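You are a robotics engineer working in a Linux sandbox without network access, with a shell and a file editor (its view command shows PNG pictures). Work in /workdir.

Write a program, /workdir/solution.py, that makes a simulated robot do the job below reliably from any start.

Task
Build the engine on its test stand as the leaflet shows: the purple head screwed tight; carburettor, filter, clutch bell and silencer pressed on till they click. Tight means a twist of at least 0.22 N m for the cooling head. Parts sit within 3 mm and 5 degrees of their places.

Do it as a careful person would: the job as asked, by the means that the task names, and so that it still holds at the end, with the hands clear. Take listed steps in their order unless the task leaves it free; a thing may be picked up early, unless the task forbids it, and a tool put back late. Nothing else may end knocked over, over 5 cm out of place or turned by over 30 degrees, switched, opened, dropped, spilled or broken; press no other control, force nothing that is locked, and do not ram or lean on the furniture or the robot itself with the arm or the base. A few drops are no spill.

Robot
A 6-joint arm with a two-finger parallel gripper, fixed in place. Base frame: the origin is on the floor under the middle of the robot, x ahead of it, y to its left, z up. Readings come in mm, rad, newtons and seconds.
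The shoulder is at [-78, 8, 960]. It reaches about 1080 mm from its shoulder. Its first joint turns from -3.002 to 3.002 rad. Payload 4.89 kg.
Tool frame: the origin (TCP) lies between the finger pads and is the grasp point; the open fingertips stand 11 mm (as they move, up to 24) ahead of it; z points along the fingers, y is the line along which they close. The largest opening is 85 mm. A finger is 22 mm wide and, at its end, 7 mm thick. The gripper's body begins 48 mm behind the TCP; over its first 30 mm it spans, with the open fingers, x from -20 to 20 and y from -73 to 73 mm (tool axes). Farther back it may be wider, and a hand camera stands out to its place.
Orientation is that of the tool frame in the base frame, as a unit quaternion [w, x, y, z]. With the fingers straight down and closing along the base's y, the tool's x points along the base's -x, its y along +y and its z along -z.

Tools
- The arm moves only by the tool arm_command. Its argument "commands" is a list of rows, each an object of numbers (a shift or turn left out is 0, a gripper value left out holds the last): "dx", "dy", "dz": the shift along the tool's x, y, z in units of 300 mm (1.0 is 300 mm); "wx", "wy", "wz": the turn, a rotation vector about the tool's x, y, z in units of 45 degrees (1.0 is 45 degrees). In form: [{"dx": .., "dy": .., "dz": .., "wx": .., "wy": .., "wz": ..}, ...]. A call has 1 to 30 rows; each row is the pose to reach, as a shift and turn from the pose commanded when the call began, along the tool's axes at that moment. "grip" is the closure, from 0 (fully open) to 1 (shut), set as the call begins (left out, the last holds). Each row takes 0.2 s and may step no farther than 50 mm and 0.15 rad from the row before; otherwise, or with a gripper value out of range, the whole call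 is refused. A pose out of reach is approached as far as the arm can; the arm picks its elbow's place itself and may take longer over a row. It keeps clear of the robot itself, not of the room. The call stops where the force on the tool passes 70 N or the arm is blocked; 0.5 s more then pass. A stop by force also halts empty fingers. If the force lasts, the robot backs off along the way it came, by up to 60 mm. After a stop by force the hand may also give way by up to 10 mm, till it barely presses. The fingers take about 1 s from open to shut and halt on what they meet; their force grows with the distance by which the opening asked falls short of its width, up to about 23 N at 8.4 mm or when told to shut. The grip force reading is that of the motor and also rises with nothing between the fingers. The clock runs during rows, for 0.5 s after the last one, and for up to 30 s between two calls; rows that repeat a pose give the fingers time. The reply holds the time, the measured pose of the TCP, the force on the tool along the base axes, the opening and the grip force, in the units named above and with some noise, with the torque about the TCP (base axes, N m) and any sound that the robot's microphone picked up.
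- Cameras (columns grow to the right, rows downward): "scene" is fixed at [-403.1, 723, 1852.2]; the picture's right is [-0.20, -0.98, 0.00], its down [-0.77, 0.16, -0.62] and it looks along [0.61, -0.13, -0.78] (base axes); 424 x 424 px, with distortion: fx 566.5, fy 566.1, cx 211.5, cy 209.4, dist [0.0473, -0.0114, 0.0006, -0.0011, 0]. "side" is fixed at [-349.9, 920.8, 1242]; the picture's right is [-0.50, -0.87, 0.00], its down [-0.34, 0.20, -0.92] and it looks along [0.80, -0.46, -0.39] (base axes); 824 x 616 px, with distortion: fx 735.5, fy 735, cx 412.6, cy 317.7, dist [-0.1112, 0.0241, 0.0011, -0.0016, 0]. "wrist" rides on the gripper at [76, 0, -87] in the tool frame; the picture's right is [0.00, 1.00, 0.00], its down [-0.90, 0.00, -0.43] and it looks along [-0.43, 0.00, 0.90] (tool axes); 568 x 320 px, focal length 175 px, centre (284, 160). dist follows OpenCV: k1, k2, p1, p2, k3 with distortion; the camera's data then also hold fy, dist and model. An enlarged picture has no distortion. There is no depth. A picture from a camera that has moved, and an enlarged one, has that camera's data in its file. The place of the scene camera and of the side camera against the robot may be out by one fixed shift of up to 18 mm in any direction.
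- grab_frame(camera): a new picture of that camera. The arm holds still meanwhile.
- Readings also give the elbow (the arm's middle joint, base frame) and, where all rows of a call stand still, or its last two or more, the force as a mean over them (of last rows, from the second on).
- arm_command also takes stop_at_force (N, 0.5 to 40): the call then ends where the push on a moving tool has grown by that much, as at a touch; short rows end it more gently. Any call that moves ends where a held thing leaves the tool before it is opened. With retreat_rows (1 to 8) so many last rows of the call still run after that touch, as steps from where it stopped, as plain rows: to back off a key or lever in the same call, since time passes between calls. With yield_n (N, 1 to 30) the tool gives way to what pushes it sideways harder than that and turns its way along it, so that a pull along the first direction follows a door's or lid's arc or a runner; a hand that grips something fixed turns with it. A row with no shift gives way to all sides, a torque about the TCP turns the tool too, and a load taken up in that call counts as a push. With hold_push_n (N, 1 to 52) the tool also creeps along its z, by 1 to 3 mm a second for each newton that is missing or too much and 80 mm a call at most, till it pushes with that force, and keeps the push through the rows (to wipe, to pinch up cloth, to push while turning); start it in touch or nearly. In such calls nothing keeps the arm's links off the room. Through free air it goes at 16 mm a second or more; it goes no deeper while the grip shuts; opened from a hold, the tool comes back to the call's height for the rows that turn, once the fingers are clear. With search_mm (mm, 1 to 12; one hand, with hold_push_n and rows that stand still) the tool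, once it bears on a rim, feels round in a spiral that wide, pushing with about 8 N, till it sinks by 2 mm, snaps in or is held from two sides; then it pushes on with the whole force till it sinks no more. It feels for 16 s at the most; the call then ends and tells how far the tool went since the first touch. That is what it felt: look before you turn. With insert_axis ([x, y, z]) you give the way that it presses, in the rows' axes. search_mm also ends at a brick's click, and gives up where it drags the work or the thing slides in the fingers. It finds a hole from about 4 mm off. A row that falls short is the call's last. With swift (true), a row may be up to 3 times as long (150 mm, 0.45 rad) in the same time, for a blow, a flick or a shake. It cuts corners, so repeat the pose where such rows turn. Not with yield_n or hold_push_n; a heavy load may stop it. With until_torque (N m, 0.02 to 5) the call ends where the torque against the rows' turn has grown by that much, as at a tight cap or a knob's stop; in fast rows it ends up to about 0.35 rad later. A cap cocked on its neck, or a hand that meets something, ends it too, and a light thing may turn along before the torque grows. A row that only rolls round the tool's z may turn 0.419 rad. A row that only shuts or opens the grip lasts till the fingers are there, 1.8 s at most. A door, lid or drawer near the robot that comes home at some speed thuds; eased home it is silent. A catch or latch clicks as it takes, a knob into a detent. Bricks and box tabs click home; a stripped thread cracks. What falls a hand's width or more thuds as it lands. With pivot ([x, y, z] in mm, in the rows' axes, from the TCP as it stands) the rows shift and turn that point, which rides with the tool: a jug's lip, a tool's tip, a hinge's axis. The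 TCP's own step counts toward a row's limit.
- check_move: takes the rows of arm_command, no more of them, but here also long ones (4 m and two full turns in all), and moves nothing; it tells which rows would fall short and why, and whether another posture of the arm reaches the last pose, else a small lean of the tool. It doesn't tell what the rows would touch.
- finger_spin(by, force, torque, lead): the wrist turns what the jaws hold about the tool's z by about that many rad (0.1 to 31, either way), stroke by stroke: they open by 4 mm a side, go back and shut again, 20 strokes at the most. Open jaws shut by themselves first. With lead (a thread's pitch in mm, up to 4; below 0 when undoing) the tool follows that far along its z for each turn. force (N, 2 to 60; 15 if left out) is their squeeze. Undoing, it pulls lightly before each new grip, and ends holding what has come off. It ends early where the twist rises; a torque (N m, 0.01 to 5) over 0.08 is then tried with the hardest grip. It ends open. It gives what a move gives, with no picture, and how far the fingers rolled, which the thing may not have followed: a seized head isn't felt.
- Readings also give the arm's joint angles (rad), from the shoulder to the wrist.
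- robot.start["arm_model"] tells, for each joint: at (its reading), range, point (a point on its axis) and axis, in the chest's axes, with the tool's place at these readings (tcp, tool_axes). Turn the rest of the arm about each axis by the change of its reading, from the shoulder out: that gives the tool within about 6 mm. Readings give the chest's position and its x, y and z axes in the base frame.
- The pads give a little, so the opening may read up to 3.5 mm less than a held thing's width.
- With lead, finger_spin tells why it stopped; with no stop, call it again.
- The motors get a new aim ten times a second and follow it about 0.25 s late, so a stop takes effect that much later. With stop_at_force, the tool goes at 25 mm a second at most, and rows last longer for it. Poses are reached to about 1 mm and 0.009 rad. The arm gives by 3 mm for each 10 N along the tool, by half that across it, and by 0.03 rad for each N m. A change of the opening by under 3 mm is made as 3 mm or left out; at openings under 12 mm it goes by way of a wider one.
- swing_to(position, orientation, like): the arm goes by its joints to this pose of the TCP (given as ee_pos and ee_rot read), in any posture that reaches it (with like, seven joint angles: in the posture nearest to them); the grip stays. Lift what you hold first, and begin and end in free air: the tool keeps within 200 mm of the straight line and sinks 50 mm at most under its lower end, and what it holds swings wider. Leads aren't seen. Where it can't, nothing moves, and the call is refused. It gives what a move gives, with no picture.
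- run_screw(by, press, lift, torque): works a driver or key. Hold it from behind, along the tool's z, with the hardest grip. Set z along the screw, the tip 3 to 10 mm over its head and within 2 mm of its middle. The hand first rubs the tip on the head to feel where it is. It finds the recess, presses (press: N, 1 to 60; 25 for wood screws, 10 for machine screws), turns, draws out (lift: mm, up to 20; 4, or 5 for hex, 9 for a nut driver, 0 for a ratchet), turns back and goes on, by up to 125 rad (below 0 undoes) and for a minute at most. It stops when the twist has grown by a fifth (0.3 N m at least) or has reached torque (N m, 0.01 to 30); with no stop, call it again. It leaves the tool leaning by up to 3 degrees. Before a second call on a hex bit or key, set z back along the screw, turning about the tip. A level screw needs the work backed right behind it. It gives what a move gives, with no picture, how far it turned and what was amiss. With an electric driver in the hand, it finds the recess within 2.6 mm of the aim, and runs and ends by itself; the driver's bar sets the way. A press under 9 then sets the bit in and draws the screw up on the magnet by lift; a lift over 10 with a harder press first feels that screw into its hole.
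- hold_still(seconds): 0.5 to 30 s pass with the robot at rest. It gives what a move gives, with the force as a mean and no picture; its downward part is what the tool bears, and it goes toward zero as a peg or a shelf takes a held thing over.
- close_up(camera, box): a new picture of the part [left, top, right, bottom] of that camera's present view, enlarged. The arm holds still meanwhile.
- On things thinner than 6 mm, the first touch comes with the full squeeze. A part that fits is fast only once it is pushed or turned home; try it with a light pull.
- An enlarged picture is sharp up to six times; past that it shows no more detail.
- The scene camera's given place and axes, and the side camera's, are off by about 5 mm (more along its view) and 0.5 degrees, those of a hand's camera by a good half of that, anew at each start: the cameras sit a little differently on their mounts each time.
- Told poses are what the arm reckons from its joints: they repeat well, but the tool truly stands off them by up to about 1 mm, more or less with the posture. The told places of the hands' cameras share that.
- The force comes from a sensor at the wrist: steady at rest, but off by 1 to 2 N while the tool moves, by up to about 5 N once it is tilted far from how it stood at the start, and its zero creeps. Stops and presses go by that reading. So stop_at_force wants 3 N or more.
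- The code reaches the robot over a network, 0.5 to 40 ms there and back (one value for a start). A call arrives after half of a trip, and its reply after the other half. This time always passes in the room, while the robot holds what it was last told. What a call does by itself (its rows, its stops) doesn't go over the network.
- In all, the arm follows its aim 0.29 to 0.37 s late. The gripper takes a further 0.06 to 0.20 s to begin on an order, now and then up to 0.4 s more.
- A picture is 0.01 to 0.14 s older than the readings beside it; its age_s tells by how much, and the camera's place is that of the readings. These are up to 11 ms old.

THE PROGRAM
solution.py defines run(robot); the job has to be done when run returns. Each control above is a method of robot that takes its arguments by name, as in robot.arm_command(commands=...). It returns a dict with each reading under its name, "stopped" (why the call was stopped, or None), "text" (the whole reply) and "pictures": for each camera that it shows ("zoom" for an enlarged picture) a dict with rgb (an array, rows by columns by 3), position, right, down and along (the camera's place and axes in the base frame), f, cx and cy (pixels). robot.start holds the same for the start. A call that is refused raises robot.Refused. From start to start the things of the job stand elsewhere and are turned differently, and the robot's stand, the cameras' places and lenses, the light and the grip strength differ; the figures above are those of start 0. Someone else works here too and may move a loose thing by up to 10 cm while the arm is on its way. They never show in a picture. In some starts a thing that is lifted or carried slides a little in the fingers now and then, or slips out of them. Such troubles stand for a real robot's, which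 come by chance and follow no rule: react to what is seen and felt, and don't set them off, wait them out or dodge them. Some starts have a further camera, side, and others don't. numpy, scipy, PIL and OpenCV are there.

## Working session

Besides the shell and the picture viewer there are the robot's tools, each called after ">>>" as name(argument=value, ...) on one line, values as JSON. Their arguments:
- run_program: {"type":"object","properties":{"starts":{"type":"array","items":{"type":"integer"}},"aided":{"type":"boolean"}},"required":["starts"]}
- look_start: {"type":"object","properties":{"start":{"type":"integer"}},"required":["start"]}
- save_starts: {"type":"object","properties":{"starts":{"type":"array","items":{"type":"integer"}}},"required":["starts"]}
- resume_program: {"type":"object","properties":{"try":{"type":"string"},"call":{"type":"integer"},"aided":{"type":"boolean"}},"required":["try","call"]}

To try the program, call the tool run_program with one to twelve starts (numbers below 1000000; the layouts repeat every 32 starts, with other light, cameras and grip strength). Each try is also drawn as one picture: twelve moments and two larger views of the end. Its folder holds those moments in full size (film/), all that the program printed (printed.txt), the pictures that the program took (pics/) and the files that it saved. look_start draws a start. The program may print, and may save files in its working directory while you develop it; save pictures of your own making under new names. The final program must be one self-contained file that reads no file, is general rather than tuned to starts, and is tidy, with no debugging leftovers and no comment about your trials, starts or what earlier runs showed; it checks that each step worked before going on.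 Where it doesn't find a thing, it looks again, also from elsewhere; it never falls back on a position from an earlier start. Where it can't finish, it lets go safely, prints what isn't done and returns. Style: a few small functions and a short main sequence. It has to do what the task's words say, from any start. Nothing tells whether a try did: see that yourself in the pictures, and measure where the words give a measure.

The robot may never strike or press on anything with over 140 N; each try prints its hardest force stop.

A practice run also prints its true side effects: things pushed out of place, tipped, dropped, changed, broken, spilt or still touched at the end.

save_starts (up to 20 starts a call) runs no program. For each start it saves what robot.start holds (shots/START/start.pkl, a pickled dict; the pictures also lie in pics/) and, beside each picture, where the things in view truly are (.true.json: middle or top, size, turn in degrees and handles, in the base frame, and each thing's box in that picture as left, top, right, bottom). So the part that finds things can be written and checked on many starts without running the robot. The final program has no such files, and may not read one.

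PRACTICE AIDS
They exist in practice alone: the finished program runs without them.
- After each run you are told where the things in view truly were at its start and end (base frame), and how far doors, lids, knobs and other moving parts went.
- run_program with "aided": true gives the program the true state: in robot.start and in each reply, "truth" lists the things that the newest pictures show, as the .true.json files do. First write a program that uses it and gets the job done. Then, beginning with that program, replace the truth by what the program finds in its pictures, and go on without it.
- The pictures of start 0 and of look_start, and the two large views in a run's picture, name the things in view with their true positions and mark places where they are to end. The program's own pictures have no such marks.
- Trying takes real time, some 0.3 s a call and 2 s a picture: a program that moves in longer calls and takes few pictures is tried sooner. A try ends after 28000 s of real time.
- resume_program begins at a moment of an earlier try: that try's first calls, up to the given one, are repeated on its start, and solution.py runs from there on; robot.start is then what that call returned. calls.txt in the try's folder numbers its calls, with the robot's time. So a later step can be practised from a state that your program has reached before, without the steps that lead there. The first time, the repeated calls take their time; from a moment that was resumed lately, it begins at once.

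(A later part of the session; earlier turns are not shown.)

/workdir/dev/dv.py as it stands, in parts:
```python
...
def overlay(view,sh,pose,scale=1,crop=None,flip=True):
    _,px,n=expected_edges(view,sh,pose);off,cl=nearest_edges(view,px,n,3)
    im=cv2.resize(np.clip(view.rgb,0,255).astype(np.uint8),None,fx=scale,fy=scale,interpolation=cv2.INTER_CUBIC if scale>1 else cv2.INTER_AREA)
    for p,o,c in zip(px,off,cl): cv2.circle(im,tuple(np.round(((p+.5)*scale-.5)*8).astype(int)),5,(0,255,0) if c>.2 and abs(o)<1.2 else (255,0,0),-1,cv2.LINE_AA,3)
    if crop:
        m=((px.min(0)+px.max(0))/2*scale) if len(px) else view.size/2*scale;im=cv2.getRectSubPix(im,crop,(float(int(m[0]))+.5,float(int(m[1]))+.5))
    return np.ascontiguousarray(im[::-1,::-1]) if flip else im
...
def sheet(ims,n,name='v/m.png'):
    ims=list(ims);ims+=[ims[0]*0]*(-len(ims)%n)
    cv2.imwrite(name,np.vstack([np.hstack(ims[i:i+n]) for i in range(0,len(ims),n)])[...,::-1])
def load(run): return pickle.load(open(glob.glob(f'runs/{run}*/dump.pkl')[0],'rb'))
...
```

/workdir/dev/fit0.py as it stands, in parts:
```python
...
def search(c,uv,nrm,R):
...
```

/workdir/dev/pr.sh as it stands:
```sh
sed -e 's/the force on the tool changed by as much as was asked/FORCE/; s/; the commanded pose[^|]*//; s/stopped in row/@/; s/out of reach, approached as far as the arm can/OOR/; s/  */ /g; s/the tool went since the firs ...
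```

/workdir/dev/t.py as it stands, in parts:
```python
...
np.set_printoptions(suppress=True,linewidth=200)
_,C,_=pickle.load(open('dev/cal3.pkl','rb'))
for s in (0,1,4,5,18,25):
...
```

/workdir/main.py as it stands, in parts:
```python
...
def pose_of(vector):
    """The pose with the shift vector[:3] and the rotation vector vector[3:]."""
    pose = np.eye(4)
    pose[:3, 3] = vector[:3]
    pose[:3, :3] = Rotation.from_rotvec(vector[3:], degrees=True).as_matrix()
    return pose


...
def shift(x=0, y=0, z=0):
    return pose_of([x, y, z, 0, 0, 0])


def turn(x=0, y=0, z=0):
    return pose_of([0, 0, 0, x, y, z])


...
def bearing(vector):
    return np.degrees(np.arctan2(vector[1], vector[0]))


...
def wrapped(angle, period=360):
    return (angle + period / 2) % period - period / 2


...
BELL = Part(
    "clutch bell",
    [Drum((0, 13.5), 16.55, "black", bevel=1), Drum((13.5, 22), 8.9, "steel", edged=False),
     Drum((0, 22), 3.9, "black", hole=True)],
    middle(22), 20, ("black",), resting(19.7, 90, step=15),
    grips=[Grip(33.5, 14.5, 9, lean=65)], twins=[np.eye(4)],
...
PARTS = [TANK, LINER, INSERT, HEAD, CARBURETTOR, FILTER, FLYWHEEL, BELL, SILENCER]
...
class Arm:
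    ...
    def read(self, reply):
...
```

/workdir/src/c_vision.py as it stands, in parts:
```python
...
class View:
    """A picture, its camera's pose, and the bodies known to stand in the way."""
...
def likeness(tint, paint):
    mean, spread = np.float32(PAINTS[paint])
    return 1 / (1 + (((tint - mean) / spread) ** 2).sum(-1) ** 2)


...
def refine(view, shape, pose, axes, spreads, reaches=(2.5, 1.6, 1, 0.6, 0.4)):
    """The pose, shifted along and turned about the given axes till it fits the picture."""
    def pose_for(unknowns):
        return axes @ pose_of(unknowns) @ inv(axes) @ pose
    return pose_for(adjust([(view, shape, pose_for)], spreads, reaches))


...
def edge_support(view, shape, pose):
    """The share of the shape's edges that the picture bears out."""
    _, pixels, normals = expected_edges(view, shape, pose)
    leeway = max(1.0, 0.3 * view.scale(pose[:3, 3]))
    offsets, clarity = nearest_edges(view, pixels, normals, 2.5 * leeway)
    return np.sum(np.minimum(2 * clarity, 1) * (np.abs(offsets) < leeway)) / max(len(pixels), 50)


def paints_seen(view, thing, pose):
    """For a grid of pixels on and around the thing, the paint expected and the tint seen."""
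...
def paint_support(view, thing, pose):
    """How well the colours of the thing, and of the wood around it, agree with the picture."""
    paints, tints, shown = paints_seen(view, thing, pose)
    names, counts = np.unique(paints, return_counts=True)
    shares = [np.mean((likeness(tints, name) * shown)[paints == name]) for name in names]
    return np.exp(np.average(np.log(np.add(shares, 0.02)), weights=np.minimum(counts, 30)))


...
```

>>> run_program(starts=[0,1,2,3], aided=true)

```text
start 0: the program ran to its end; ended at 515 s after 233 calls; force stops 0; side effects: none; picture: runs/011_start0/film.png
truly, at the start (base frame, mm): cylinder liner middle [303.0, 527.0, 755.0], turned 163.0 degrees; glow plug insert middle [493.0, 441.0, 751.0], turned 141.0 degrees; flywheel middle [573.0, 424.0, 763.0], turned 135.0 degrees; fuel tank middle [334.0, 628.0, 762.0], turned -45.0 degrees; cooling head middle [191.0, 703.0, 764.0], turned 30.0 degrees; carburettor middle [275.0, 723.0, 758.0], turned 131.0 degrees; air filter middle [190.0, 585.0, 758.0], turned -27.0 degrees; silencer middle [313.0, 769.0, 757.0], turned -45.0 degrees; clutch bell middle [644.0, 487.0, 760.0], turned 135.0 degrees; rod eye middle [-28.0, 856.0, 765.0], turned -45.0 degrees; spring retainer middle [25.0, 894.0, 754.0], turned -45.0 degrees
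truly, at the end (base frame, mm): cylinder liner middle [491.0, 619.0, 827.0], turned 163.0 degrees; glow plug insert middle [491.0, 619.0, 848.0], turned 141.0 degrees; flywheel middle [546.0, 564.0, 790.0], turned 45.0 degrees; fuel tank middle [469.0, 547.0, 770.0], turned -45.0 degrees; cooling head middle [491.0, 619.0, 857.0], turned -29.0 degrees; carburettor middle [530.0, 581.0, 822.0], turned 135.0 degrees; air filter middle [530.0, 581.0, 848.0], turned 62.0 degrees; silencer middle [313.0, 769.0, 757.0], turned -45.0 degrees; clutch bell middle [644.0, 487.0, 760.0], turned 135.0 degrees; engine leaflet middle [623.0, 818.0, 873.0], turned -41.0 degrees
truly, parts that move: top desk cabinet drawer slides from 0 (shut) to 315 (open) mm: 0 at the start, 0 to 0 on the way, 0 at the end
[233] clutch bell: there is no room to grip it
[233] clutch bell: there is no room to grip it
[233] clutch bell: there is no room to grip it
[233] Stopped: there is no room to grip it. Not done: clutch bell, silencer

start 1: the program ran to its end; ended at 102 s after 40 calls; force stops 0; side effects: none; picture: runs/011_start1/film.png
truly, at the start (base frame, mm): cylinder liner middle [508.0, 483.0, 755.0], turned 70.0 degrees; glow plug insert middle [426.0, 527.0, 751.0], turned 10.0 degrees; flywheel middle [573.0, 565.0, 763.0], turned 135.0 degrees; fuel tank middle [535.0, 833.0, 762.0], turned -17.0 degrees; cooling head middle [268.0, 786.0, 764.0], turned 15.0 degrees; carburettor middle [338.0, 615.0, 758.0], turned 8.0 degrees; air filter middle [705.0, 562.0, 758.0], turned 61.0 degrees; silencer middle [313.0, 910.0, 757.0], turned -45.0 degrees; clutch bell middle [644.0, 629.0, 760.0], turned 135.0 degrees
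truly, at the end (base frame, mm): cylinder liner middle [508.0, 483.0, 755.0], turned 70.0 degrees; glow plug insert middle [426.0, 527.0, 751.0], turned 10.0 degrees; flywheel middle [573.0, 565.0, 763.0], turned 135.0 degrees; fuel tank middle [535.0, 833.0, 762.0], turned -17.0 degrees; cooling head middle [268.0, 786.0, 764.0], turned 15.0 degrees; carburettor middle [338.0, 615.0, 758.0], turned 8.0 degrees; air filter middle [705.0, 562.0, 758.0], turned 61.0 degrees; silencer middle [313.0, 910.0, 757.0], turned -45.0 degrees; clutch bell middle [644.0, 629.0, 760.0], turned 135.0 degrees; engine leaflet middle [725.0, 852.0, 873.0], turned -44.0 degrees
[36] fuel tank: the hand did not get where it was sent
[38] fuel tank: the hand did not get where it was sent
[40] fuel tank: the hand did not get where it was sent
[40] Stopped: the hand did not get where it was sent. Not done: fuel tank, cylinder liner, glow plug insert, cooling head, carburettor, air filter, flywheel, clutch bell, silencer

start 2: the program ran to its end; ended at 201 s after 98 calls; force stops 0; side effects: en tank is still touched; picture: runs/011_start2/film.png
truly, at the start (base frame, mm): cylinder liner middle [578.0, 412.0, 755.0], turned -32.0 degrees; glow plug insert middle [399.0, 571.0, 751.0], turned 82.0 degrees; flywheel middle [680.0, 388.0, 763.0], turned 135.0 degrees; fuel tank middle [656.0, 305.0, 762.0], turned 119.0 degrees; cooling head middle [518.0, 683.0, 764.0], turned -89.0 degrees; carburettor middle [343.0, 513.0, 758.0], turned 141.0 degrees; air filter middle [721.0, 508.0, 758.0], turned 180.0 degrees; silencer middle [419.0, 733.0, 757.0], turned -45.0 degrees; clutch bell middle [750.0, 452.0, 760.0], turned 135.0 degrees
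truly, at the end (base frame, mm): cylinder liner middle [578.0, 412.0, 755.0], turned -32.0 degrees; glow plug insert middle [399.0, 571.0, 751.0], turned 82.0 degrees; flywheel middle [680.0, 388.0, 763.0], turned 135.0 degrees; fuel tank middle [574.0, 511.0, 796.0], turned 135.0 degrees; cooling head middle [518.0, 683.0, 764.0], turned -89.0 degrees; carburettor middle [343.0, 513.0, 758.0], turned 141.0 degrees; air filter middle [721.0, 508.0, 758.0], turned 180.0 degrees; silencer middle [419.0, 733.0, 757.0], turned -45.0 degrees; clutch bell middle [750.0, 452.0, 760.0], turned 135.0 degrees; engine leaflet middle [779.0, 737.0, 873.0], turned -38.0 degrees
[98] fuel tank: it does not go into its place
[98] Stopped: it does not go into its place. Not done: fuel tank, cylinder liner, glow plug insert, cooling head, carburettor, air filter, flywheel, clutch bell, silencer

start 3: the program ran to its end; ended at 172 s after 77 calls; force stops 0; side effects: en tank is still touched; picture: runs/011_start3/film.png
truly, at the start (base frame, mm): cylinder liner middle [501.0, 706.0, 755.0], turned -164.0 degrees; glow plug insert middle [646.0, 578.0, 751.0], turned -108.0 degrees; flywheel middle [609.0, 388.0, 763.0], turned 135.0 degrees; fuel tank middle [540.0, 273.0, 762.0], turned -133.0 degrees; cooling head middle [265.0, 700.0, 764.0], turned -151.0 degrees; carburettor middle [425.0, 546.0, 758.0], turned -83.0 degrees; air filter middle [732.0, 394.0, 758.0], turned -47.0 degrees; silencer middle [349.0, 733.0, 757.0], turned -45.0 degrees; clutch bell middle [680.0, 452.0, 760.0], turned 135.0 degrees
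truly, at the end (base frame, mm): cylinder liner middle [501.0, 706.0, 755.0], turned -164.0 degrees; glow plug insert middle [646.0, 578.0, 751.0], turned -108.0 degrees; flywheel middle [609.0, 388.0, 763.0], turned 135.0 degrees; fuel tank middle [504.0, 512.0, 796.0], turned -45.0 degrees; cooling head middle [265.0, 700.0, 764.0], turned -151.0 degrees; carburettor middle [425.0, 546.0, 758.0], turned -83.0 degrees; air filter middle [732.0, 394.0, 758.0], turned -47.0 degrees; silencer middle [349.0, 733.0, 757.0], turned -45.0 degrees; clutch bell middle [680.0, 452.0, 760.0], turned 135.0 degrees; engine leaflet middle [653.0, 822.0, 873.0], turned -46.0 degrees
[77] fuel tank: it does not go into its place
[77] Stopped: it does not go into its place. Not done: fuel tank, cylinder liner, glow plug insert, cooling head, carburettor, air filter, flywheel, clutch bell, silencer
```

```bash
cd /workdir; tail -qn1 runs/011*/log.txt
```

```text
[233|515] END real 477 cpu 164
[40|102] END real 154 cpu 70
[98|202] END real 257 cpu 114
[77|172] END real 222 cpu 89
```

```bash
cd /workdir && grep -v '   \. ' runs/011_start0/log.txt | dev/pr.sh | cut -c1-200 | grep -v -e '   ! ' -e adv -e sight; echo; tail -12 runs/011_start1/log.txt | dev/pr.sh | cut -c1-420 | head -6; echo; sed -n '/PICK/,$p' runs/011_start2/log.txt | dev/pr.sh | cut -c1-200 | head -22;  sed -n '/PICK/,$p' runs/011_start3/log.txt | dev/pr.sh | cut -c1-200 | head -22
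```

```text
[6|4] detect test stand 0.80 (497.8 598.6 750.0) ax (-0.00 -0.00 1.00) yaw 134.7
[18|43] CAL (2.62 0.35 -1.62 0.16 0.05 -0.28) (492.2 618.4 739.8 0.0 0.0 45.0) rough off (0.0 -3.1 0.2 -0.0 -0.0 -0.3) (0.86 0.84 0.90 0.85 0.81 0.85)
[23|56] detect cooling head 0.56 (194.1 700.7 764.0) ax (0.00 0.00 1.00) yaw 89.9
[24|56] detect flywheel 0.78 (572.6 424.5 762.3) ax (0.71 -0.70 -0.00) yaw -134.6
[25|56] detect fuel tank 0.69 (334.9 626.3 761.8) ax (0.00 -0.00 1.00) yaw 134.5
[26|56] detect air filter 0.69 (192.1 584.8 757.3) ax (0.00 -0.00 1.00) yaw 90.0
[26|56] detect clutch bell 0.22 (191.6 581.4 759.5) ax (0.55 0.84 0.00) yaw -33.2
[29|56] detect carburettor 0.62 (276.7 721.3 757.3) ax (0.00 -0.00 1.00) yaw -139.6
[29|56] detect clutch bell 0.33 (273.6 721.6 759.5) ax (-0.85 0.53 -0.00) yaw 57.8
[30|56] detect clutch bell 0.44 (696.4 510.2 759.5) ax (0.19 -0.98 -0.00) yaw -168.9
[31|56] detect carburettor 0.21 (635.9 485.1 757.3) ax (0.00 0.00 1.00) yaw -164.2
[31|56] detect clutch bell 0.63 (642.8 487.6 759.5) ax (0.71 -0.71 -0.00) yaw -135.1
[32|56] detect clutch bell 0.45 (420.6 784.7 759.5) ax (-0.97 0.24 0.00) yaw 76.3
[33|56] detect cylinder liner 0.54 (304.2 527.5 755.0) ax (-0.00 0.00 1.00) yaw 90.0
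[34|56] detect clutch bell 0.25 (616.7 720.3 759.5) ax (-0.97 -0.25 0.00) yaw 104.4
[34|56] detect silencer 0.32 (576.9 737.6 756.5) ax (-0.68 0.74 -0.00) yaw 42.5
[35|56] detect silencer 0.62 (314.8 766.1 756.5) ax (-0.71 0.71 0.00) yaw 44.9
[41|104] detect fuel tank 0.42 (333.3 626.3 761.8) ax (0.00 0.00 1.00) yaw 135.0
[44|111] PICK fuel tank gap 56.0 wrist -17 spin 0 lean 0 (-0.2 0.0 0.2 0.1 0.1 0.2)
[48|114] HOLD fuel tank (-0.7 0.0 1.0 -0.0 -0.1 -0.1) 0.54 gap 56.0
[54|125] ! arm 10 {'stop_at_force': 7} (470.4 547.5 799.9) F (-0.3 -0.4 0.9) g 56.0 22.4 @ 5: FORCE
[54|125] IN fuel tank False (-0.2 -0.6 7.8 -0.2 0.0 0.0)
[56|127] HOLD fuel tank (-0.1 0.2 -0.2 -0.1 -0.1 0.0) 0.55 gap 56.0
[62|139] IN fuel tank True (-1.4 -0.5 -1.3 -0.0 0.1 0.1)
[66|141] SEATED fuel tank True (0.1 -0.0 0.3 -0.2 0.2 -0.3) 0.42
[71|150] detect cylinder liner 0.66 (302.5 526.8 755.0) ax (-0.00 -0.00 1.00) yaw 90.0
[74|157] PICK cylinder liner gap 28.8 wrist -15 spin 0 lean 0 (0.0 -0.1 0.1 -0.2 -0.2 0.3)
[78|161] HOLD cylinder liner (0.0 -0.0 0.5 -0.1 -0.6 -0.0) 0.88 gap 28.8
[83|171] ! arm 18 {'stop_at_force': 5} (491.5 618.5 863.7) F (-0.3 0.0 0.8) g 28.8 23.0 @ 17: FORCE
[83|171] IN cylinder liner True (-0.2 0.4 2.9 -0.0 -0.2 0.0)
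[87|174] SEATED cylinder liner True (-0.0 0.0 0.5 -0.2 -0.4 -0.0) 0.91
[92|180] detect cooling head 0.54 (194.1 700.9 764.0) ax (0.00 -0.00 1.00) yaw 89.9
[93|180] detect flywheel 0.74 (573.0 424.4 762.3) ax (0.71 -0.70 -0.00) yaw -134.4
[94|180] detect air filter 0.69 (192.2 584.7 757.3) ax (-0.00 -0.00 1.00) yaw 90.0
[94|180] detect clutch bell 0.23 (193.3 588.6 759.5) ax (-0.69 -0.72 0.00) yaw 136.2
[96|180] detect carburettor 0.61 (276.8 721.4 757.3) ax (0.00 -0.00 1.00) yaw -139.6
[96|180] detect clutch bell 0.35 (273.8 721.6 759.5) ax (-0.85 0.52 -0.00) yaw 58.4
[97|180] detect clutch bell 0.43 (698.0 510.0 759.5) ax (0.19 -0.98 0.00) yaw -168.8
[98|180] detect carburettor 0.20 (636.8 484.9 757.3) ax (-0.00 0.00 1.00) yaw -164.6
[98|180] detect clutch bell 0.59 (643.1 487.5 759.5) ax (0.71 -0.70 0.00) yaw -134.8
[99|180] detect clutch bell 0.45 (420.9 782.2 759.5) ax (-0.97 0.24 -0.00) yaw 76.2
[100|180] detect clutch bell 0.20 (616.9 719.7 759.5) ax (-0.89 -0.46 -0.00) yaw 117.3
[100|180] detect silencer 0.30 (577.3 737.7 756.5) ax (-0.68 0.74 0.00) yaw 42.5
[101|180] detect silencer 0.64 (314.9 766.2 756.5) ax (-0.71 0.71 0.00) yaw 44.9
[107|209] detect glow plug insert 0.68 (492.4 443.0 750.3) ax (-0.00 0.00 1.00) yaw 90.0
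[108|209] detect cooling head 0.66 (193.4 702.9 764.0) ax (0.00 -0.00 1.00) yaw 90.0
[109|209] detect clutch bell 0.30 (555.7 514.3 759.5) ax (-0.50 -0.87 -0.00) yaw 149.9
[109|209] detect silencer 0.21 (545.4 575.8 756.5) ax (0.87 -0.49 -0.00) yaw -119.6
[110|209] detect clutch bell 0.26 (440.2 554.9 759.5) ax (0.70 0.71 0.00) yaw -44.5
[110|209] detect silencer 0.25 (473.5 590.1 756.5) ax (0.72 0.69 -0.00) yaw -46.1
[111|209] detect glow plug insert 0.20 (383.7 506.5 750.3) ax (-0.00 0.00 1.00) yaw 90.0
[117|232] detect glow plug insert 0.64 (493.6 440.1 750.3) ax (-0.00 -0.00 1.00) yaw 90.0
[120|238] PICK glow plug insert gap 28.8 wrist 3 spin 0 lean 0 (-0.2 -0.2 1.0 -0.3 -0.1 0.0)
[124|243] HOLD glow plug insert (-0.1 0.4 1.7 0.0 -0.3 0.0) 0.86 gap 28.8
[129|250] ! arm 6 {'stop_at_force': 5} (491.3 618.9 866.3) F (-0.4 0.5 1.2) g 28.8 22.9 @ 6: FORCE
[129|250] IN glow plug insert True (0.6 0.7 -1.0 -0.3 0.0 -0.1)
[133|253] SEATED glow plug insert True (0.0 0.1 0.1 -0.1 -0.0 0.0) 0.73
[138|262] detect cooling head 0.85 (191.3 702.0 764.0) ax (-0.00 -0.00 1.00) yaw 90.1
[141|269] PICK cooling head gap 52.0 wrist -30 spin 0 lean 0 (0.2 -0.0 0.7 -0.0 0.1 -0.2)
[145|274] HOLD cooling head (-0.4 0.1 1.8 -0.0 0.5 0.0) 0.90 gap 52.0
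[150|283] ! arm 14 {'stop_at_force': 5} (491.3 617.6 885.6) F (-0.5 -0.3 0.4) g 52.0 22.5 @ 14: FORCE
[150|283] IN cooling head True (-0.2 -0.2 2.6 -0.2 -0.3 0.1)
[151|349] ! fin 0 {'by': 25, 'force': 30, 'torque': 0.35, 'lead': 1.2} (492.7 618.3 883.2) F (-1.0 0.2 0.5) g 65.6 0.1 fingers rolled: 18.326|strokes: 7
[152|397] ! fin 0 {'by': 25, 'force': 30, 'torque': 0.35, 'lead': 1.2} (492.2 618.6 882.5) F (-0.2 0.5 0.4) g 66.0 0.1 fingers rolled: 7.679|strokes: 5|stopped: the twist at the wrist rose to the torq
[156|400] SEATED cooling head True (-0.2 -0.0 -1.2 0.3 0.3 -0.0) 0.87
[161|408] detect carburettor 0.67 (276.1 722.7 757.3) ax (0.00 -0.00 1.00) yaw -139.3
[164|415] PICK carburettor gap 13.6 wrist 62 spin 0 lean 0 (0.0 0.1 -0.4 0.1 -0.0 0.0)
[168|420] HOLD carburettor (0.4 -0.2 0.6 0.1 -1.3 -0.1) 0.76 gap 13.6
[173|428] ! arm 9 {'stop_at_force': 5} (530.2 580.3 862.8) F (-0.8 0.0 0.0) g 13.6 22.8 @ 6: FORCE
[174|429] ! arm 4 {'hold_push_n': 7} (529.9 580.3 856.0) F (-1.3 0.0 2.8) g 13.6 22.6 
[174|429] IN carburettor True (-0.0 0.0 1.9 -0.3 -0.2 0.2)
[175|431] ! arm 8 {'hold_push_n': 20} (530.4 579.9 854.7) F (-2.2 -6.1 19.0) g 13.6 22.8 heard: snap
[182|437] SEATED carburettor True (-0.1 0.0 0.6 -0.1 -0.3 0.3) 0.85
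[187|446] detect air filter 0.66 (189.6 585.1 757.3) ax (-0.00 -0.00 1.00) yaw 90.0
[190|452] PICK air filter gap 29.2 wrist -27 spin 0 lean 0 (0.0 -0.0 0.4 -0.0 -0.3 0.2)
[194|459] HOLD air filter (-0.3 0.3 0.9 -0.0 -2.6 -0.0) 0.65 gap 29.2
[197|464] ! arm 9 {'stop_at_force': 5} (530.2 580.7 877.3) F (-1.2 0.9 0.7) g 29.2 23.0 @ 6: FORCE
[198|465] ! arm 4 {'hold_push_n': 7} (530.4 581.1 877.1) F (-3.7 0.2 6.9) g 29.2 23.0 
[199|468] ! arm 4 {'hold_push_n': 7, 'search_mm': 3} (529.1 580.9 870.2) F (-0.7 -0.1 2.8) g 29.2 23.4 went: [-1.2, -0.1, -6.7]|@ 4: it sank and bears again, or is held from two sides
[199|468] IN air filter True (1.0 -0.1 0.7 -0.9 0.7 -0.1)
[200|470] ! arm 8 {'hold_push_n': 20} (529.1 580.7 868.8) F (-3.6 -5.6 19.7) g 29.2 23.2 heard: snap
[206|475] SEATED air filter True (-0.1 0.1 0.3 -0.3 -0.2 -0.0) 0.79
[211|485] detect flywheel 0.65 (574.5 422.5 762.3) ax (0.70 -0.71 -0.00) yaw -135.2
[214|491] PICK flywheel gap 39.2 wrist 99 spin 0 lean 65 (-0.7 -0.1 0.1 -0.3 -0.3 0.2)
[218|495] HOLD flywheel (0.2 0.2 1.3 -0.0 0.4 -0.0) 0.89 gap 39.2
[221|500] ! arm 18 {'stop_at_force': 5} (571.6 538.6 801.8) F (-1.8 0.1 -2.7) g 39.2 22.2 @ 5: FORCE
[222|501] ! arm 4 {'hold_push_n': 7} (565.7 544.7 801.8) F (-1.0 -1.7 -3.6) g 39.2 23.0 
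[224|505] ! arm 11 {'stop_at_force': 5} (552.2 557.8 801.9) F (0.0 -0.6 -0.2) g 39.2 22.2 @ 11: FORCE
[224|505] IN flywheel True (-1.1 0.2 -0.2 -0.1 0.2 0.2)
[228|508] SEATED flywheel True (0.0 0.1 1.3 -0.1 -0.0 -0.0) 0.96
[233|515] detect clutch bell 0.58 (639.0 492.0 759.5) ax (-0.71 0.71 -0.00) yaw 45.1
[233|515] SAY clutch bell: there is no room to grip it
[233|515] SAY clutch bell: there is no room to grip it
[233|515] SAY clutch bell: there is no room to grip it
[233|515] SAY Stopped: there is no room to grip it. Not done: clutch bell, silencer
[233|515] END real 477 cpu 164

[33|41] detect clutch bell 0.18 (445.9 689.6 758.8) ax (0.73 0.68 0.00) yaw -46.8
[35|96] . arm 1 {'grip': 0.1823529411764706} (406.9 646.8 1069.1) F (-0.1 0.2 -0.7) g 70.4 0.0 
[36|98] ! arm 7 (494.3 774.7 971.2) F (-0.3 -0.1 0.4) g 70.4 0.1 OOR: row 5 (row 5: joint 3 at its end (1 is at the shoulder); short by 6.0 mm and 0.017 rad)
[36|98] SAY fuel tank: the hand did not get where it was sent
[37|99] . arm 1 {'grip': 0.1823529411764706} (494.4 774.3 971.5) F (-0.5 0.2 0.4) g 70.4 0.0 
[38|100] ! arm 3 (495.4 775.6 968.8) F (-0.3 0.4 1.0) g 70.4 0.1 OOR: row 1 (row 1: joint 3 at its end (1 is at the shoulder); short by 24.0 mm and 0.035 rad)

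[63|144] PICK fuel tank gap 34.0 wrist 93 spin 90 lean 0 (0.1 -0.1 0.3 -0.2 -0.0 0.3)
[64|145] . arm 2 (656.4 304.2 850.1) F (0.1 -0.5 -0.7) g 34.0 36.6 
[65|147] . arm 6 (572.9 513.2 849.5) F (0.0 -1.2 -0.1) g 34.0 36.8 
[66|148] . arm 3 (574.2 513.3 815.9) F (0.4 -0.5 -0.7) g 34.0 36.5 
[67|148] HOLD fuel tank (-1.9 0.5 3.3 0.2 -0.7 -0.2) 0.65 gap 34.0
[68|148] sight (-1.0 -1.1 -0.1) 0.48
[69|151] . arm 3 (574.2 509.1 813.3) F (0.0 -1.1 -0.4) g 34.0 36.8 
[70|153] . arm 6 {'stop_at_force': 4} (574.2 509.4 807.1) F (0.3 -0.5 -1.2) g 34.0 36.7 
[71|155] . arm 6 (575.1 503.4 807.6) F (0.1 -0.6 -0.1) g 34.0 37.1 
[72|158] . arm 10 (575.6 509.3 804.2) F (-0.1 -1.1 -0.2) g 34.0 36.8 
[73|160] ! arm 10 {'stop_at_force': 7} (575.9 509.9 803.3) F (0.2 -1.1 0.3) g 34.0 36.7 @ 7: FORCE
[73|160] IN fuel tank False (-0.6 -0.7 5.8 0.2 0.4 0.3)
[74|161] . arm 6 (575.5 511.0 819.5) F (0.4 -0.9 -0.5) g 34.0 36.9 
[75|161] HOLD fuel tank (0.2 -0.1 -0.1 0.0 0.0 -0.4) 0.73 gap 34.0
[76|161] sight (-1.1 -1.2 -0.3) 0.57
[77|164] . arm 3 (574.1 508.2 812.8) F (0.8 -0.4 -0.2) g 34.0 36.7 
[78|166] . arm 6 {'stop_at_force': 4} (574.0 508.4 807.4) F (0.4 -0.4 -0.4) g 34.0 36.8 
[79|168] . arm 6 (573.9 502.2 807.4) F (0.0 -0.2 0.2) g 34.0 36.8 
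[80|171] . arm 10 (575.0 508.0 804.2) F (0.5 -1.1 -0.5) g 34.0 36.7 
[81|173] ! arm 10 {'stop_at_force': 7} (575.6 508.9 803.3) F (0.6 -1.3 0.3) g 34.0 37.3 @ 7: FORCE
[81|173] IN fuel tank False (-1.0 -1.2 6.1 0.4 -0.1 0.4)
[82|175] . arm 6 (574.7 510.6 819.5) F (0.3 -0.9 -0.9) g 34.0 36.3 
[42|115] PICK fuel tank gap 34.0 wrist 20 spin 90 lean 0 (-0.1 -0.2 0.4 -0.3 0.0 -0.0)
[43|116] . arm 2 (537.7 271.5 850.2) F (0.1 -0.2 -0.3) g 34.0 35.6 
[44|119] . arm 12 (503.4 513.0 849.5) F (0.2 0.1 -0.6) g 34.0 35.6 
[45|120] . arm 3 (503.4 512.1 816.1) F (0.5 0.2 0.2) g 34.0 35.9 
[46|120] HOLD fuel tank (-1.1 0.1 2.9 0.1 -1.0 -0.0) 0.71 gap 34.0
[47|120] sight (-1.1 -1.3 -0.0) 0.45
[48|123] . arm 3 (503.7 508.7 812.4) F (0.5 0.2 0.3) g 34.0 35.7 
[49|125] . arm 6 {'stop_at_force': 4} (503.7 508.9 806.6) F (0.1 0.6 0.2) g 34.0 36.3 
[50|127] . arm 6 (503.5 502.6 808.1) F (0.2 0.6 0.0) g 34.0 35.5 
[51|129] . arm 10 (504.2 508.4 804.4) F (-0.1 0.0 -0.4) g 34.0 35.7 
[52|131] ! arm 10 {'stop_at_force': 7} (504.4 508.8 803.6) F (-0.4 -0.3 0.7) g 34.0 36.1 @ 6: FORCE
[52|131] IN fuel tank False (-1.3 -0.6 6.2 0.2 0.1 -0.1)
[53|133] . arm 6 (503.7 510.8 819.4) F (0.0 0.5 -0.8) g 34.0 35.8 
[54|133] HOLD fuel tank (-0.1 0.3 0.5 -0.0 -0.1 0.1) 0.75 gap 34.0
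[55|133] sight (-0.4 -1.3 -0.1) 0.47
[56|136] . arm 3 (504.8 508.9 813.6) F (0.4 0.3 -0.1) g 34.0 35.8 
[57|138] . arm 6 {'stop_at_force': 4} (504.6 509.2 807.7) F (0.1 0.2 0.2) g 34.0 35.7 
[58|139] . arm 6 (504.6 502.5 808.2) F (0.2 0.5 0.2) g 34.0 35.4 
[59|142] . arm 10 (505.3 508.4 805.0) F (0.1 -0.1 0.1) g 34.0 35.8 
[60|144] ! arm 10 {'stop_at_force': 7} (505.4 509.9 802.7) F (-0.3 0.1 0.2) g 34.0 35.9 @ 8: FORCE
[60|144] IN fuel tank False (-0.6 -0.8 4.9 -0.1 -0.0 -0.2)
[61|146] . arm 6 (504.9 511.0 819.3) F (0.3 0.2 -0.5) g 34.0 35.6 
```

```bash
cd /workdir && export OMP_NUM_THREADS=1 && cat > dev/reach.py <<'EOF'
from dv import *
import json
S=pickle.load(open('shots/1/start.pkl','rb'));M=S['arm_model']
print(M if len(str(M))<2500 else str(M)[:2500]);print(S['chest position'])
rows=[]
for s in range(32):
    T={}
    for f in glob.glob(f'shots/{s}/pics/*.true.json'):
        j=json.load(open(f));j=j if isinstance(j,list) else j.get('things',j)
        for t in j: T[t['name']]=t
    def c(n): t=T[n];return np.array(t.get('centre',t.get('middle')))
    yaw=45 if abs(wrapped(bearing(c('clutch bell')-c('flywheel'))-45))<20 else 0
    st=c('flywheel')+turn(z=yaw)[:3,:3]@[80,195,0]
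    r=sorted([(round(norm(c(p.name)[:2])),p.name.split()[-1][:4]) for p in PARTS if p.name in T])
    rows.append(f"{s}:y{yaw} h{pickle.load(open(f'shots/{s}/start.pkl','rb'))['chest position'][2]:.0f} st{norm(st[:2]):.0f}@{bearing(st)-yaw:.0f} {r[0][0]}..{r[-1][0]}{r[-1][1]}")
print(' | '.join(rows))
EOF
python3 dev/reach.py
```

```text
{'at': [0.00855, -0.45483, 0.0, 2.07624, 1.62036, 1.57184, 0.00733], 'range': [[-2.96706, 2.96706], [-1.65806, 1.95477], [0.0, 0.0], [0.03491, 2.86234], [-1.15192, 4.76475], [-2.96706, 2.96706], [-3.05433, 3.05433]], 'point': [[60.0, 0.0, 0.0], [58.8, 138.0, 0.0], [58.8, 138.0, 0.0], [-126.7, 5.4, 381.8], [264.7, 8.7, 361.9], [263.7, 135.7, 361.9], [363.6, 136.5, 261.8]], 'axis': [[0.0, 0.0, 1.0], [-0.0085, 1.0, 0.0], [0.0, 0.0, 0.0], [-0.0085, 1.0, 0.0], [0.0085, -1.0, 0.0], [-1.0, -0.0085, 0.0011], [-0.0011, -0.0011, -1.0]], 'slides': [False, False, False, False, False, False, False], 'tcp': [363.4, 136.3, 119.8], 'tool_axes': [[-1.0, -0.0012, 0.0011], [-0.0012, 1.0, -0.0011], [-0.0011, -0.0011, -1.0]]}
[-0.0, -0.2, 959.9]
0:y45 h960 st790@7 608..830sile | 1:y45 h960 st905@12 678..990tank | 2:y45 h960 st835@-1 617..882filt | 3:y45 h960 st786@3 605..867inse | 4:y0 h960 st945@8 729..1003line | 5:y45 h960 st790@7 542..857carb | 6:y45 h960 st889@6 651..1029carb | 7:y45 h960 st840@6 626..879line | 8:y45 h960 st889@6 743..965line | 9:y45 h960 st889@6 747..977line | 10:y45 h960 st889@6 655..995inse | 11:y45 h960 st886@3 668..978filt | 12:y0 h960 st846@9 624..998head | 13:y45 h960 st846@9 729..987inse | 14:y45 h960 st886@3 686..958line | 15:y45 h960 st886@3 656..914bell | 16:y45 h960 st905@12 681..962sile | 17:y45 h960 st885@-1 748..974inse | 18:y0 h960 st836@3 632..933filt | 19:y45 h960 st856@13 691..942tank | 20:y45 h960 st807@14 639..892inse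 | 21:y45 h960 st785@-1 630..877carb | 22:y45 h960 st797@10 605..851sile | 23:y45 h960 st846@9 604..895sile | 24:y45 h960 st790@7 627..918line | 25:y45 h960 st885@-1 743..962head | 26:y45 h960 st889@6 713..975head | 27:y45 h960 st807@14 621..903carb | 28:y45 h960 st889@6 682..923sile | 29:y0 h960 st945@8 795..1086line | 30:y45 h960 st836@3 620..920head | 31:y45 h960 st846@9 607..895sile
```

```bash
cd /workdir && ls runs/011_start0/pics | tail -4; cat > dev/u.py <<'EOF'
from dv import *
fs=sorted(glob.glob('runs/011_start0/pics/*.png'));print(len(fs),[f[-14:] for f in fs[:22]])
ims=[cv2.imread(fs[-1])[...,::-1],cv2.imread(fs[int(sys.argv[1])])[...,::-1]]
for s in (1,5):
    S=pickle.load(open(f'runs/009_start{s}/shots.pkl','rb'));ims.append(np.array(S['bell']['rgb']))
ims=[np.uint8(255*(cv2.resize(i,(568,320))/255)**.7) for i in ims]
sheet(ims,2)
EOF
python3 dev/u.py 14
```

```text
264_zoom.json
264_zoom.png
269_zoom.json
269_zoom.png
89 ['/000_scene.png', 's/000_side.png', '/000_wrist.png', 's/002_zoom.png', 's/003_zoom.png', 's/004_zoom.png', 's/005_zoom.png', 's/007_zoom.png', 's/011_zoom.png', 's/013_zoom.png', 's/016_zoom.png', 's/018_zoom.png', 's/021_zoom.png', 's/023_zoom.png', 's/028_zoom.png', 's/029_zoom.png', 's/030_zoom.png', 's/031_zoom.png', 's/033_zoom.png', 's/034_zoom.png', 's/036_zoom.png', 's/037_zoom.png']
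```

View /workdir/v/m.png

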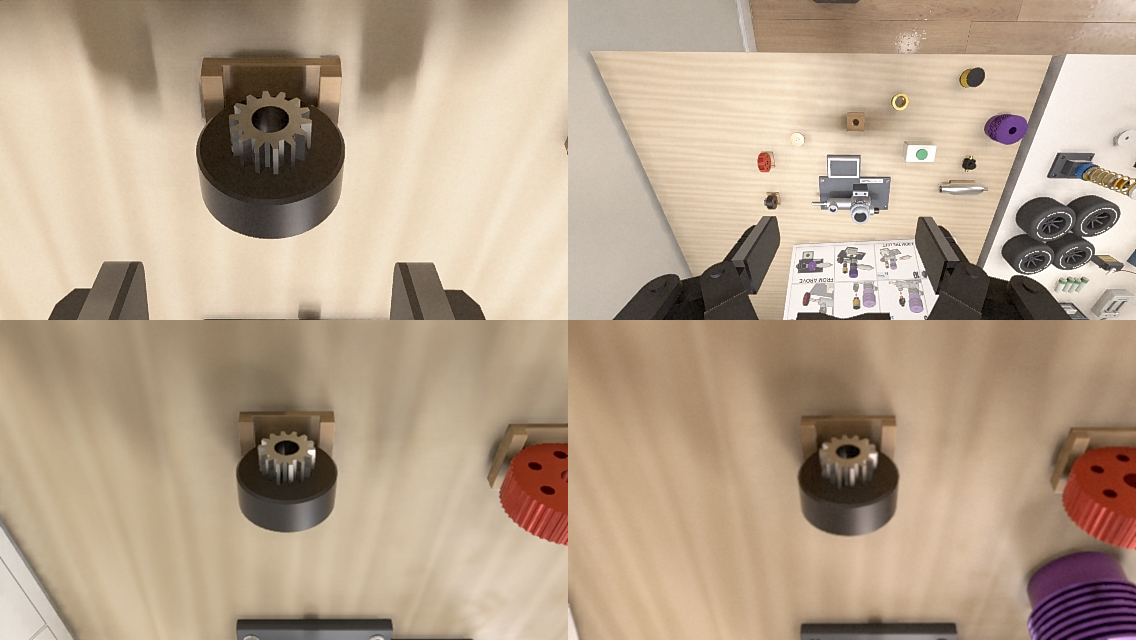

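```bash
cd /workdir && export OMP_NUM_THREADS=1 && cat runs/011_start0/pics/269_zoom.json | tr -d ' \n' | cut -c1-400; echo; cat >> dev/dv.py <<'EOF'
import json,re
def file_view(run,n):
    j=json.load(open(f'runs/{run}/pics/{n:03d}_zoom.json'));j['rgb']=cv2.imread(f'runs/{run}/pics/{n:03d}_zoom.png')[...,::-1]
    m=re.search(r'CAL \((.*?)\) \((.*?)\)',open(f'runs/{run}/log.txt').read())
    return View(j,pose_of(np.array(m[1].split(),float))),pose_of(np.array(m[2].split(),float))
EOF
cat > dev/u.py <<'EOF'
from dv import *
_,C,_=pickle.load(open('dev/cal3.pkl','rb'))
obs=[(file_view('011_start0',269)[0],np.array([643.7,487.3,759.6]),45)]
for s in (0,1,4,5,18,25):
    S=pickle.load(open(f'runs/009_start{s}/shots.pkl','rb'));obs.append((View(S['bell'],C[s][0]),np.array(S['truth']['bell']['centre']),bearing(C[s][1][:,0])))
ims=[]
for v,c,yaw in obs:
    for way,d in ((-90,0),(90,8.5)):
        p=shift(*c)@turn(z=yaw)@shift(y=d)@turn(z=way+180)@turn(y=-90)@shift(*-BELL.centre)
        p=refine(v,BELL.shape,p,shift(*c),(5,5,0,0,0,10));pa,ti,sh=paints_seen(v,BELL,p)
        print(f"{edge_support(v,BELL.shape,p):.2f} {paint_support(v,BELL,p):.2f}",{str(n):round(float(likeness(ti,n)[pa==n].mean()),2) for n in set(pa)},end=' | ')
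        ims.append(overlay(v,BELL.shape,p,1,(240,240)))
    print()
sheet(ims[:4],4)
EOF
python3 dev/u.py
```

```text
{"position":[724.5,405.6,864.6],"right":[-0.7082,-0.706,-0.0043],"down":[-0.4534,0.4502,0.7693],"along":[-0.5411,0.5467,-0.6389],"f":694.1,"cx":283.2,"cy":191.1,"age_s":0.114}

0.81 0.54 {'steel': 0.37, 'wood': 0.74, 'black': 0.52} | 0.82 0.68 {'wood': 0.84, 'black': 0.51} | 
0.82 0.59 {'steel': 0.43, 'wood': 0.75, 'black': 0.57} | 0.72 0.70 {'steel': 0.89, 'wood': 0.83, 'black': 0.54} | 
0.76 0.69 {'steel': 0.62, 'wood': 0.79, 'black': 0.6} | 0.65 0.73 {'steel': 0.91, 'wood': 0.87, 'black': 0.56} | 
0.82 0.65 {'steel': 0.52, 'wood': 0.76, 'black': 0.63} | 0.66 0.73 {'steel': 0.88, 'wood': 0.84, 'black': 0.58} | 
0.73 0.65 {'steel': 0.6, 'wood': 0.74, 'black': 0.56} | 0.62 0.68 {'steel': 0.92, 'wood': 0.8, 'black': 0.52} | 
0.74 0.67 {'steel': 0.6, 'wood': 0.76, 'black': 0.6} | 0.62 0.72 {'steel': 0.9, 'wood': 0.83, 'black': 0.56} | 
0.82 0.67 {'steel': 0.51, 'wood': 0.76, 'black': 0.69} | 0.74 0.76 {'steel': 0.9, 'wood': 0.84, 'black': 0.64} | 
```

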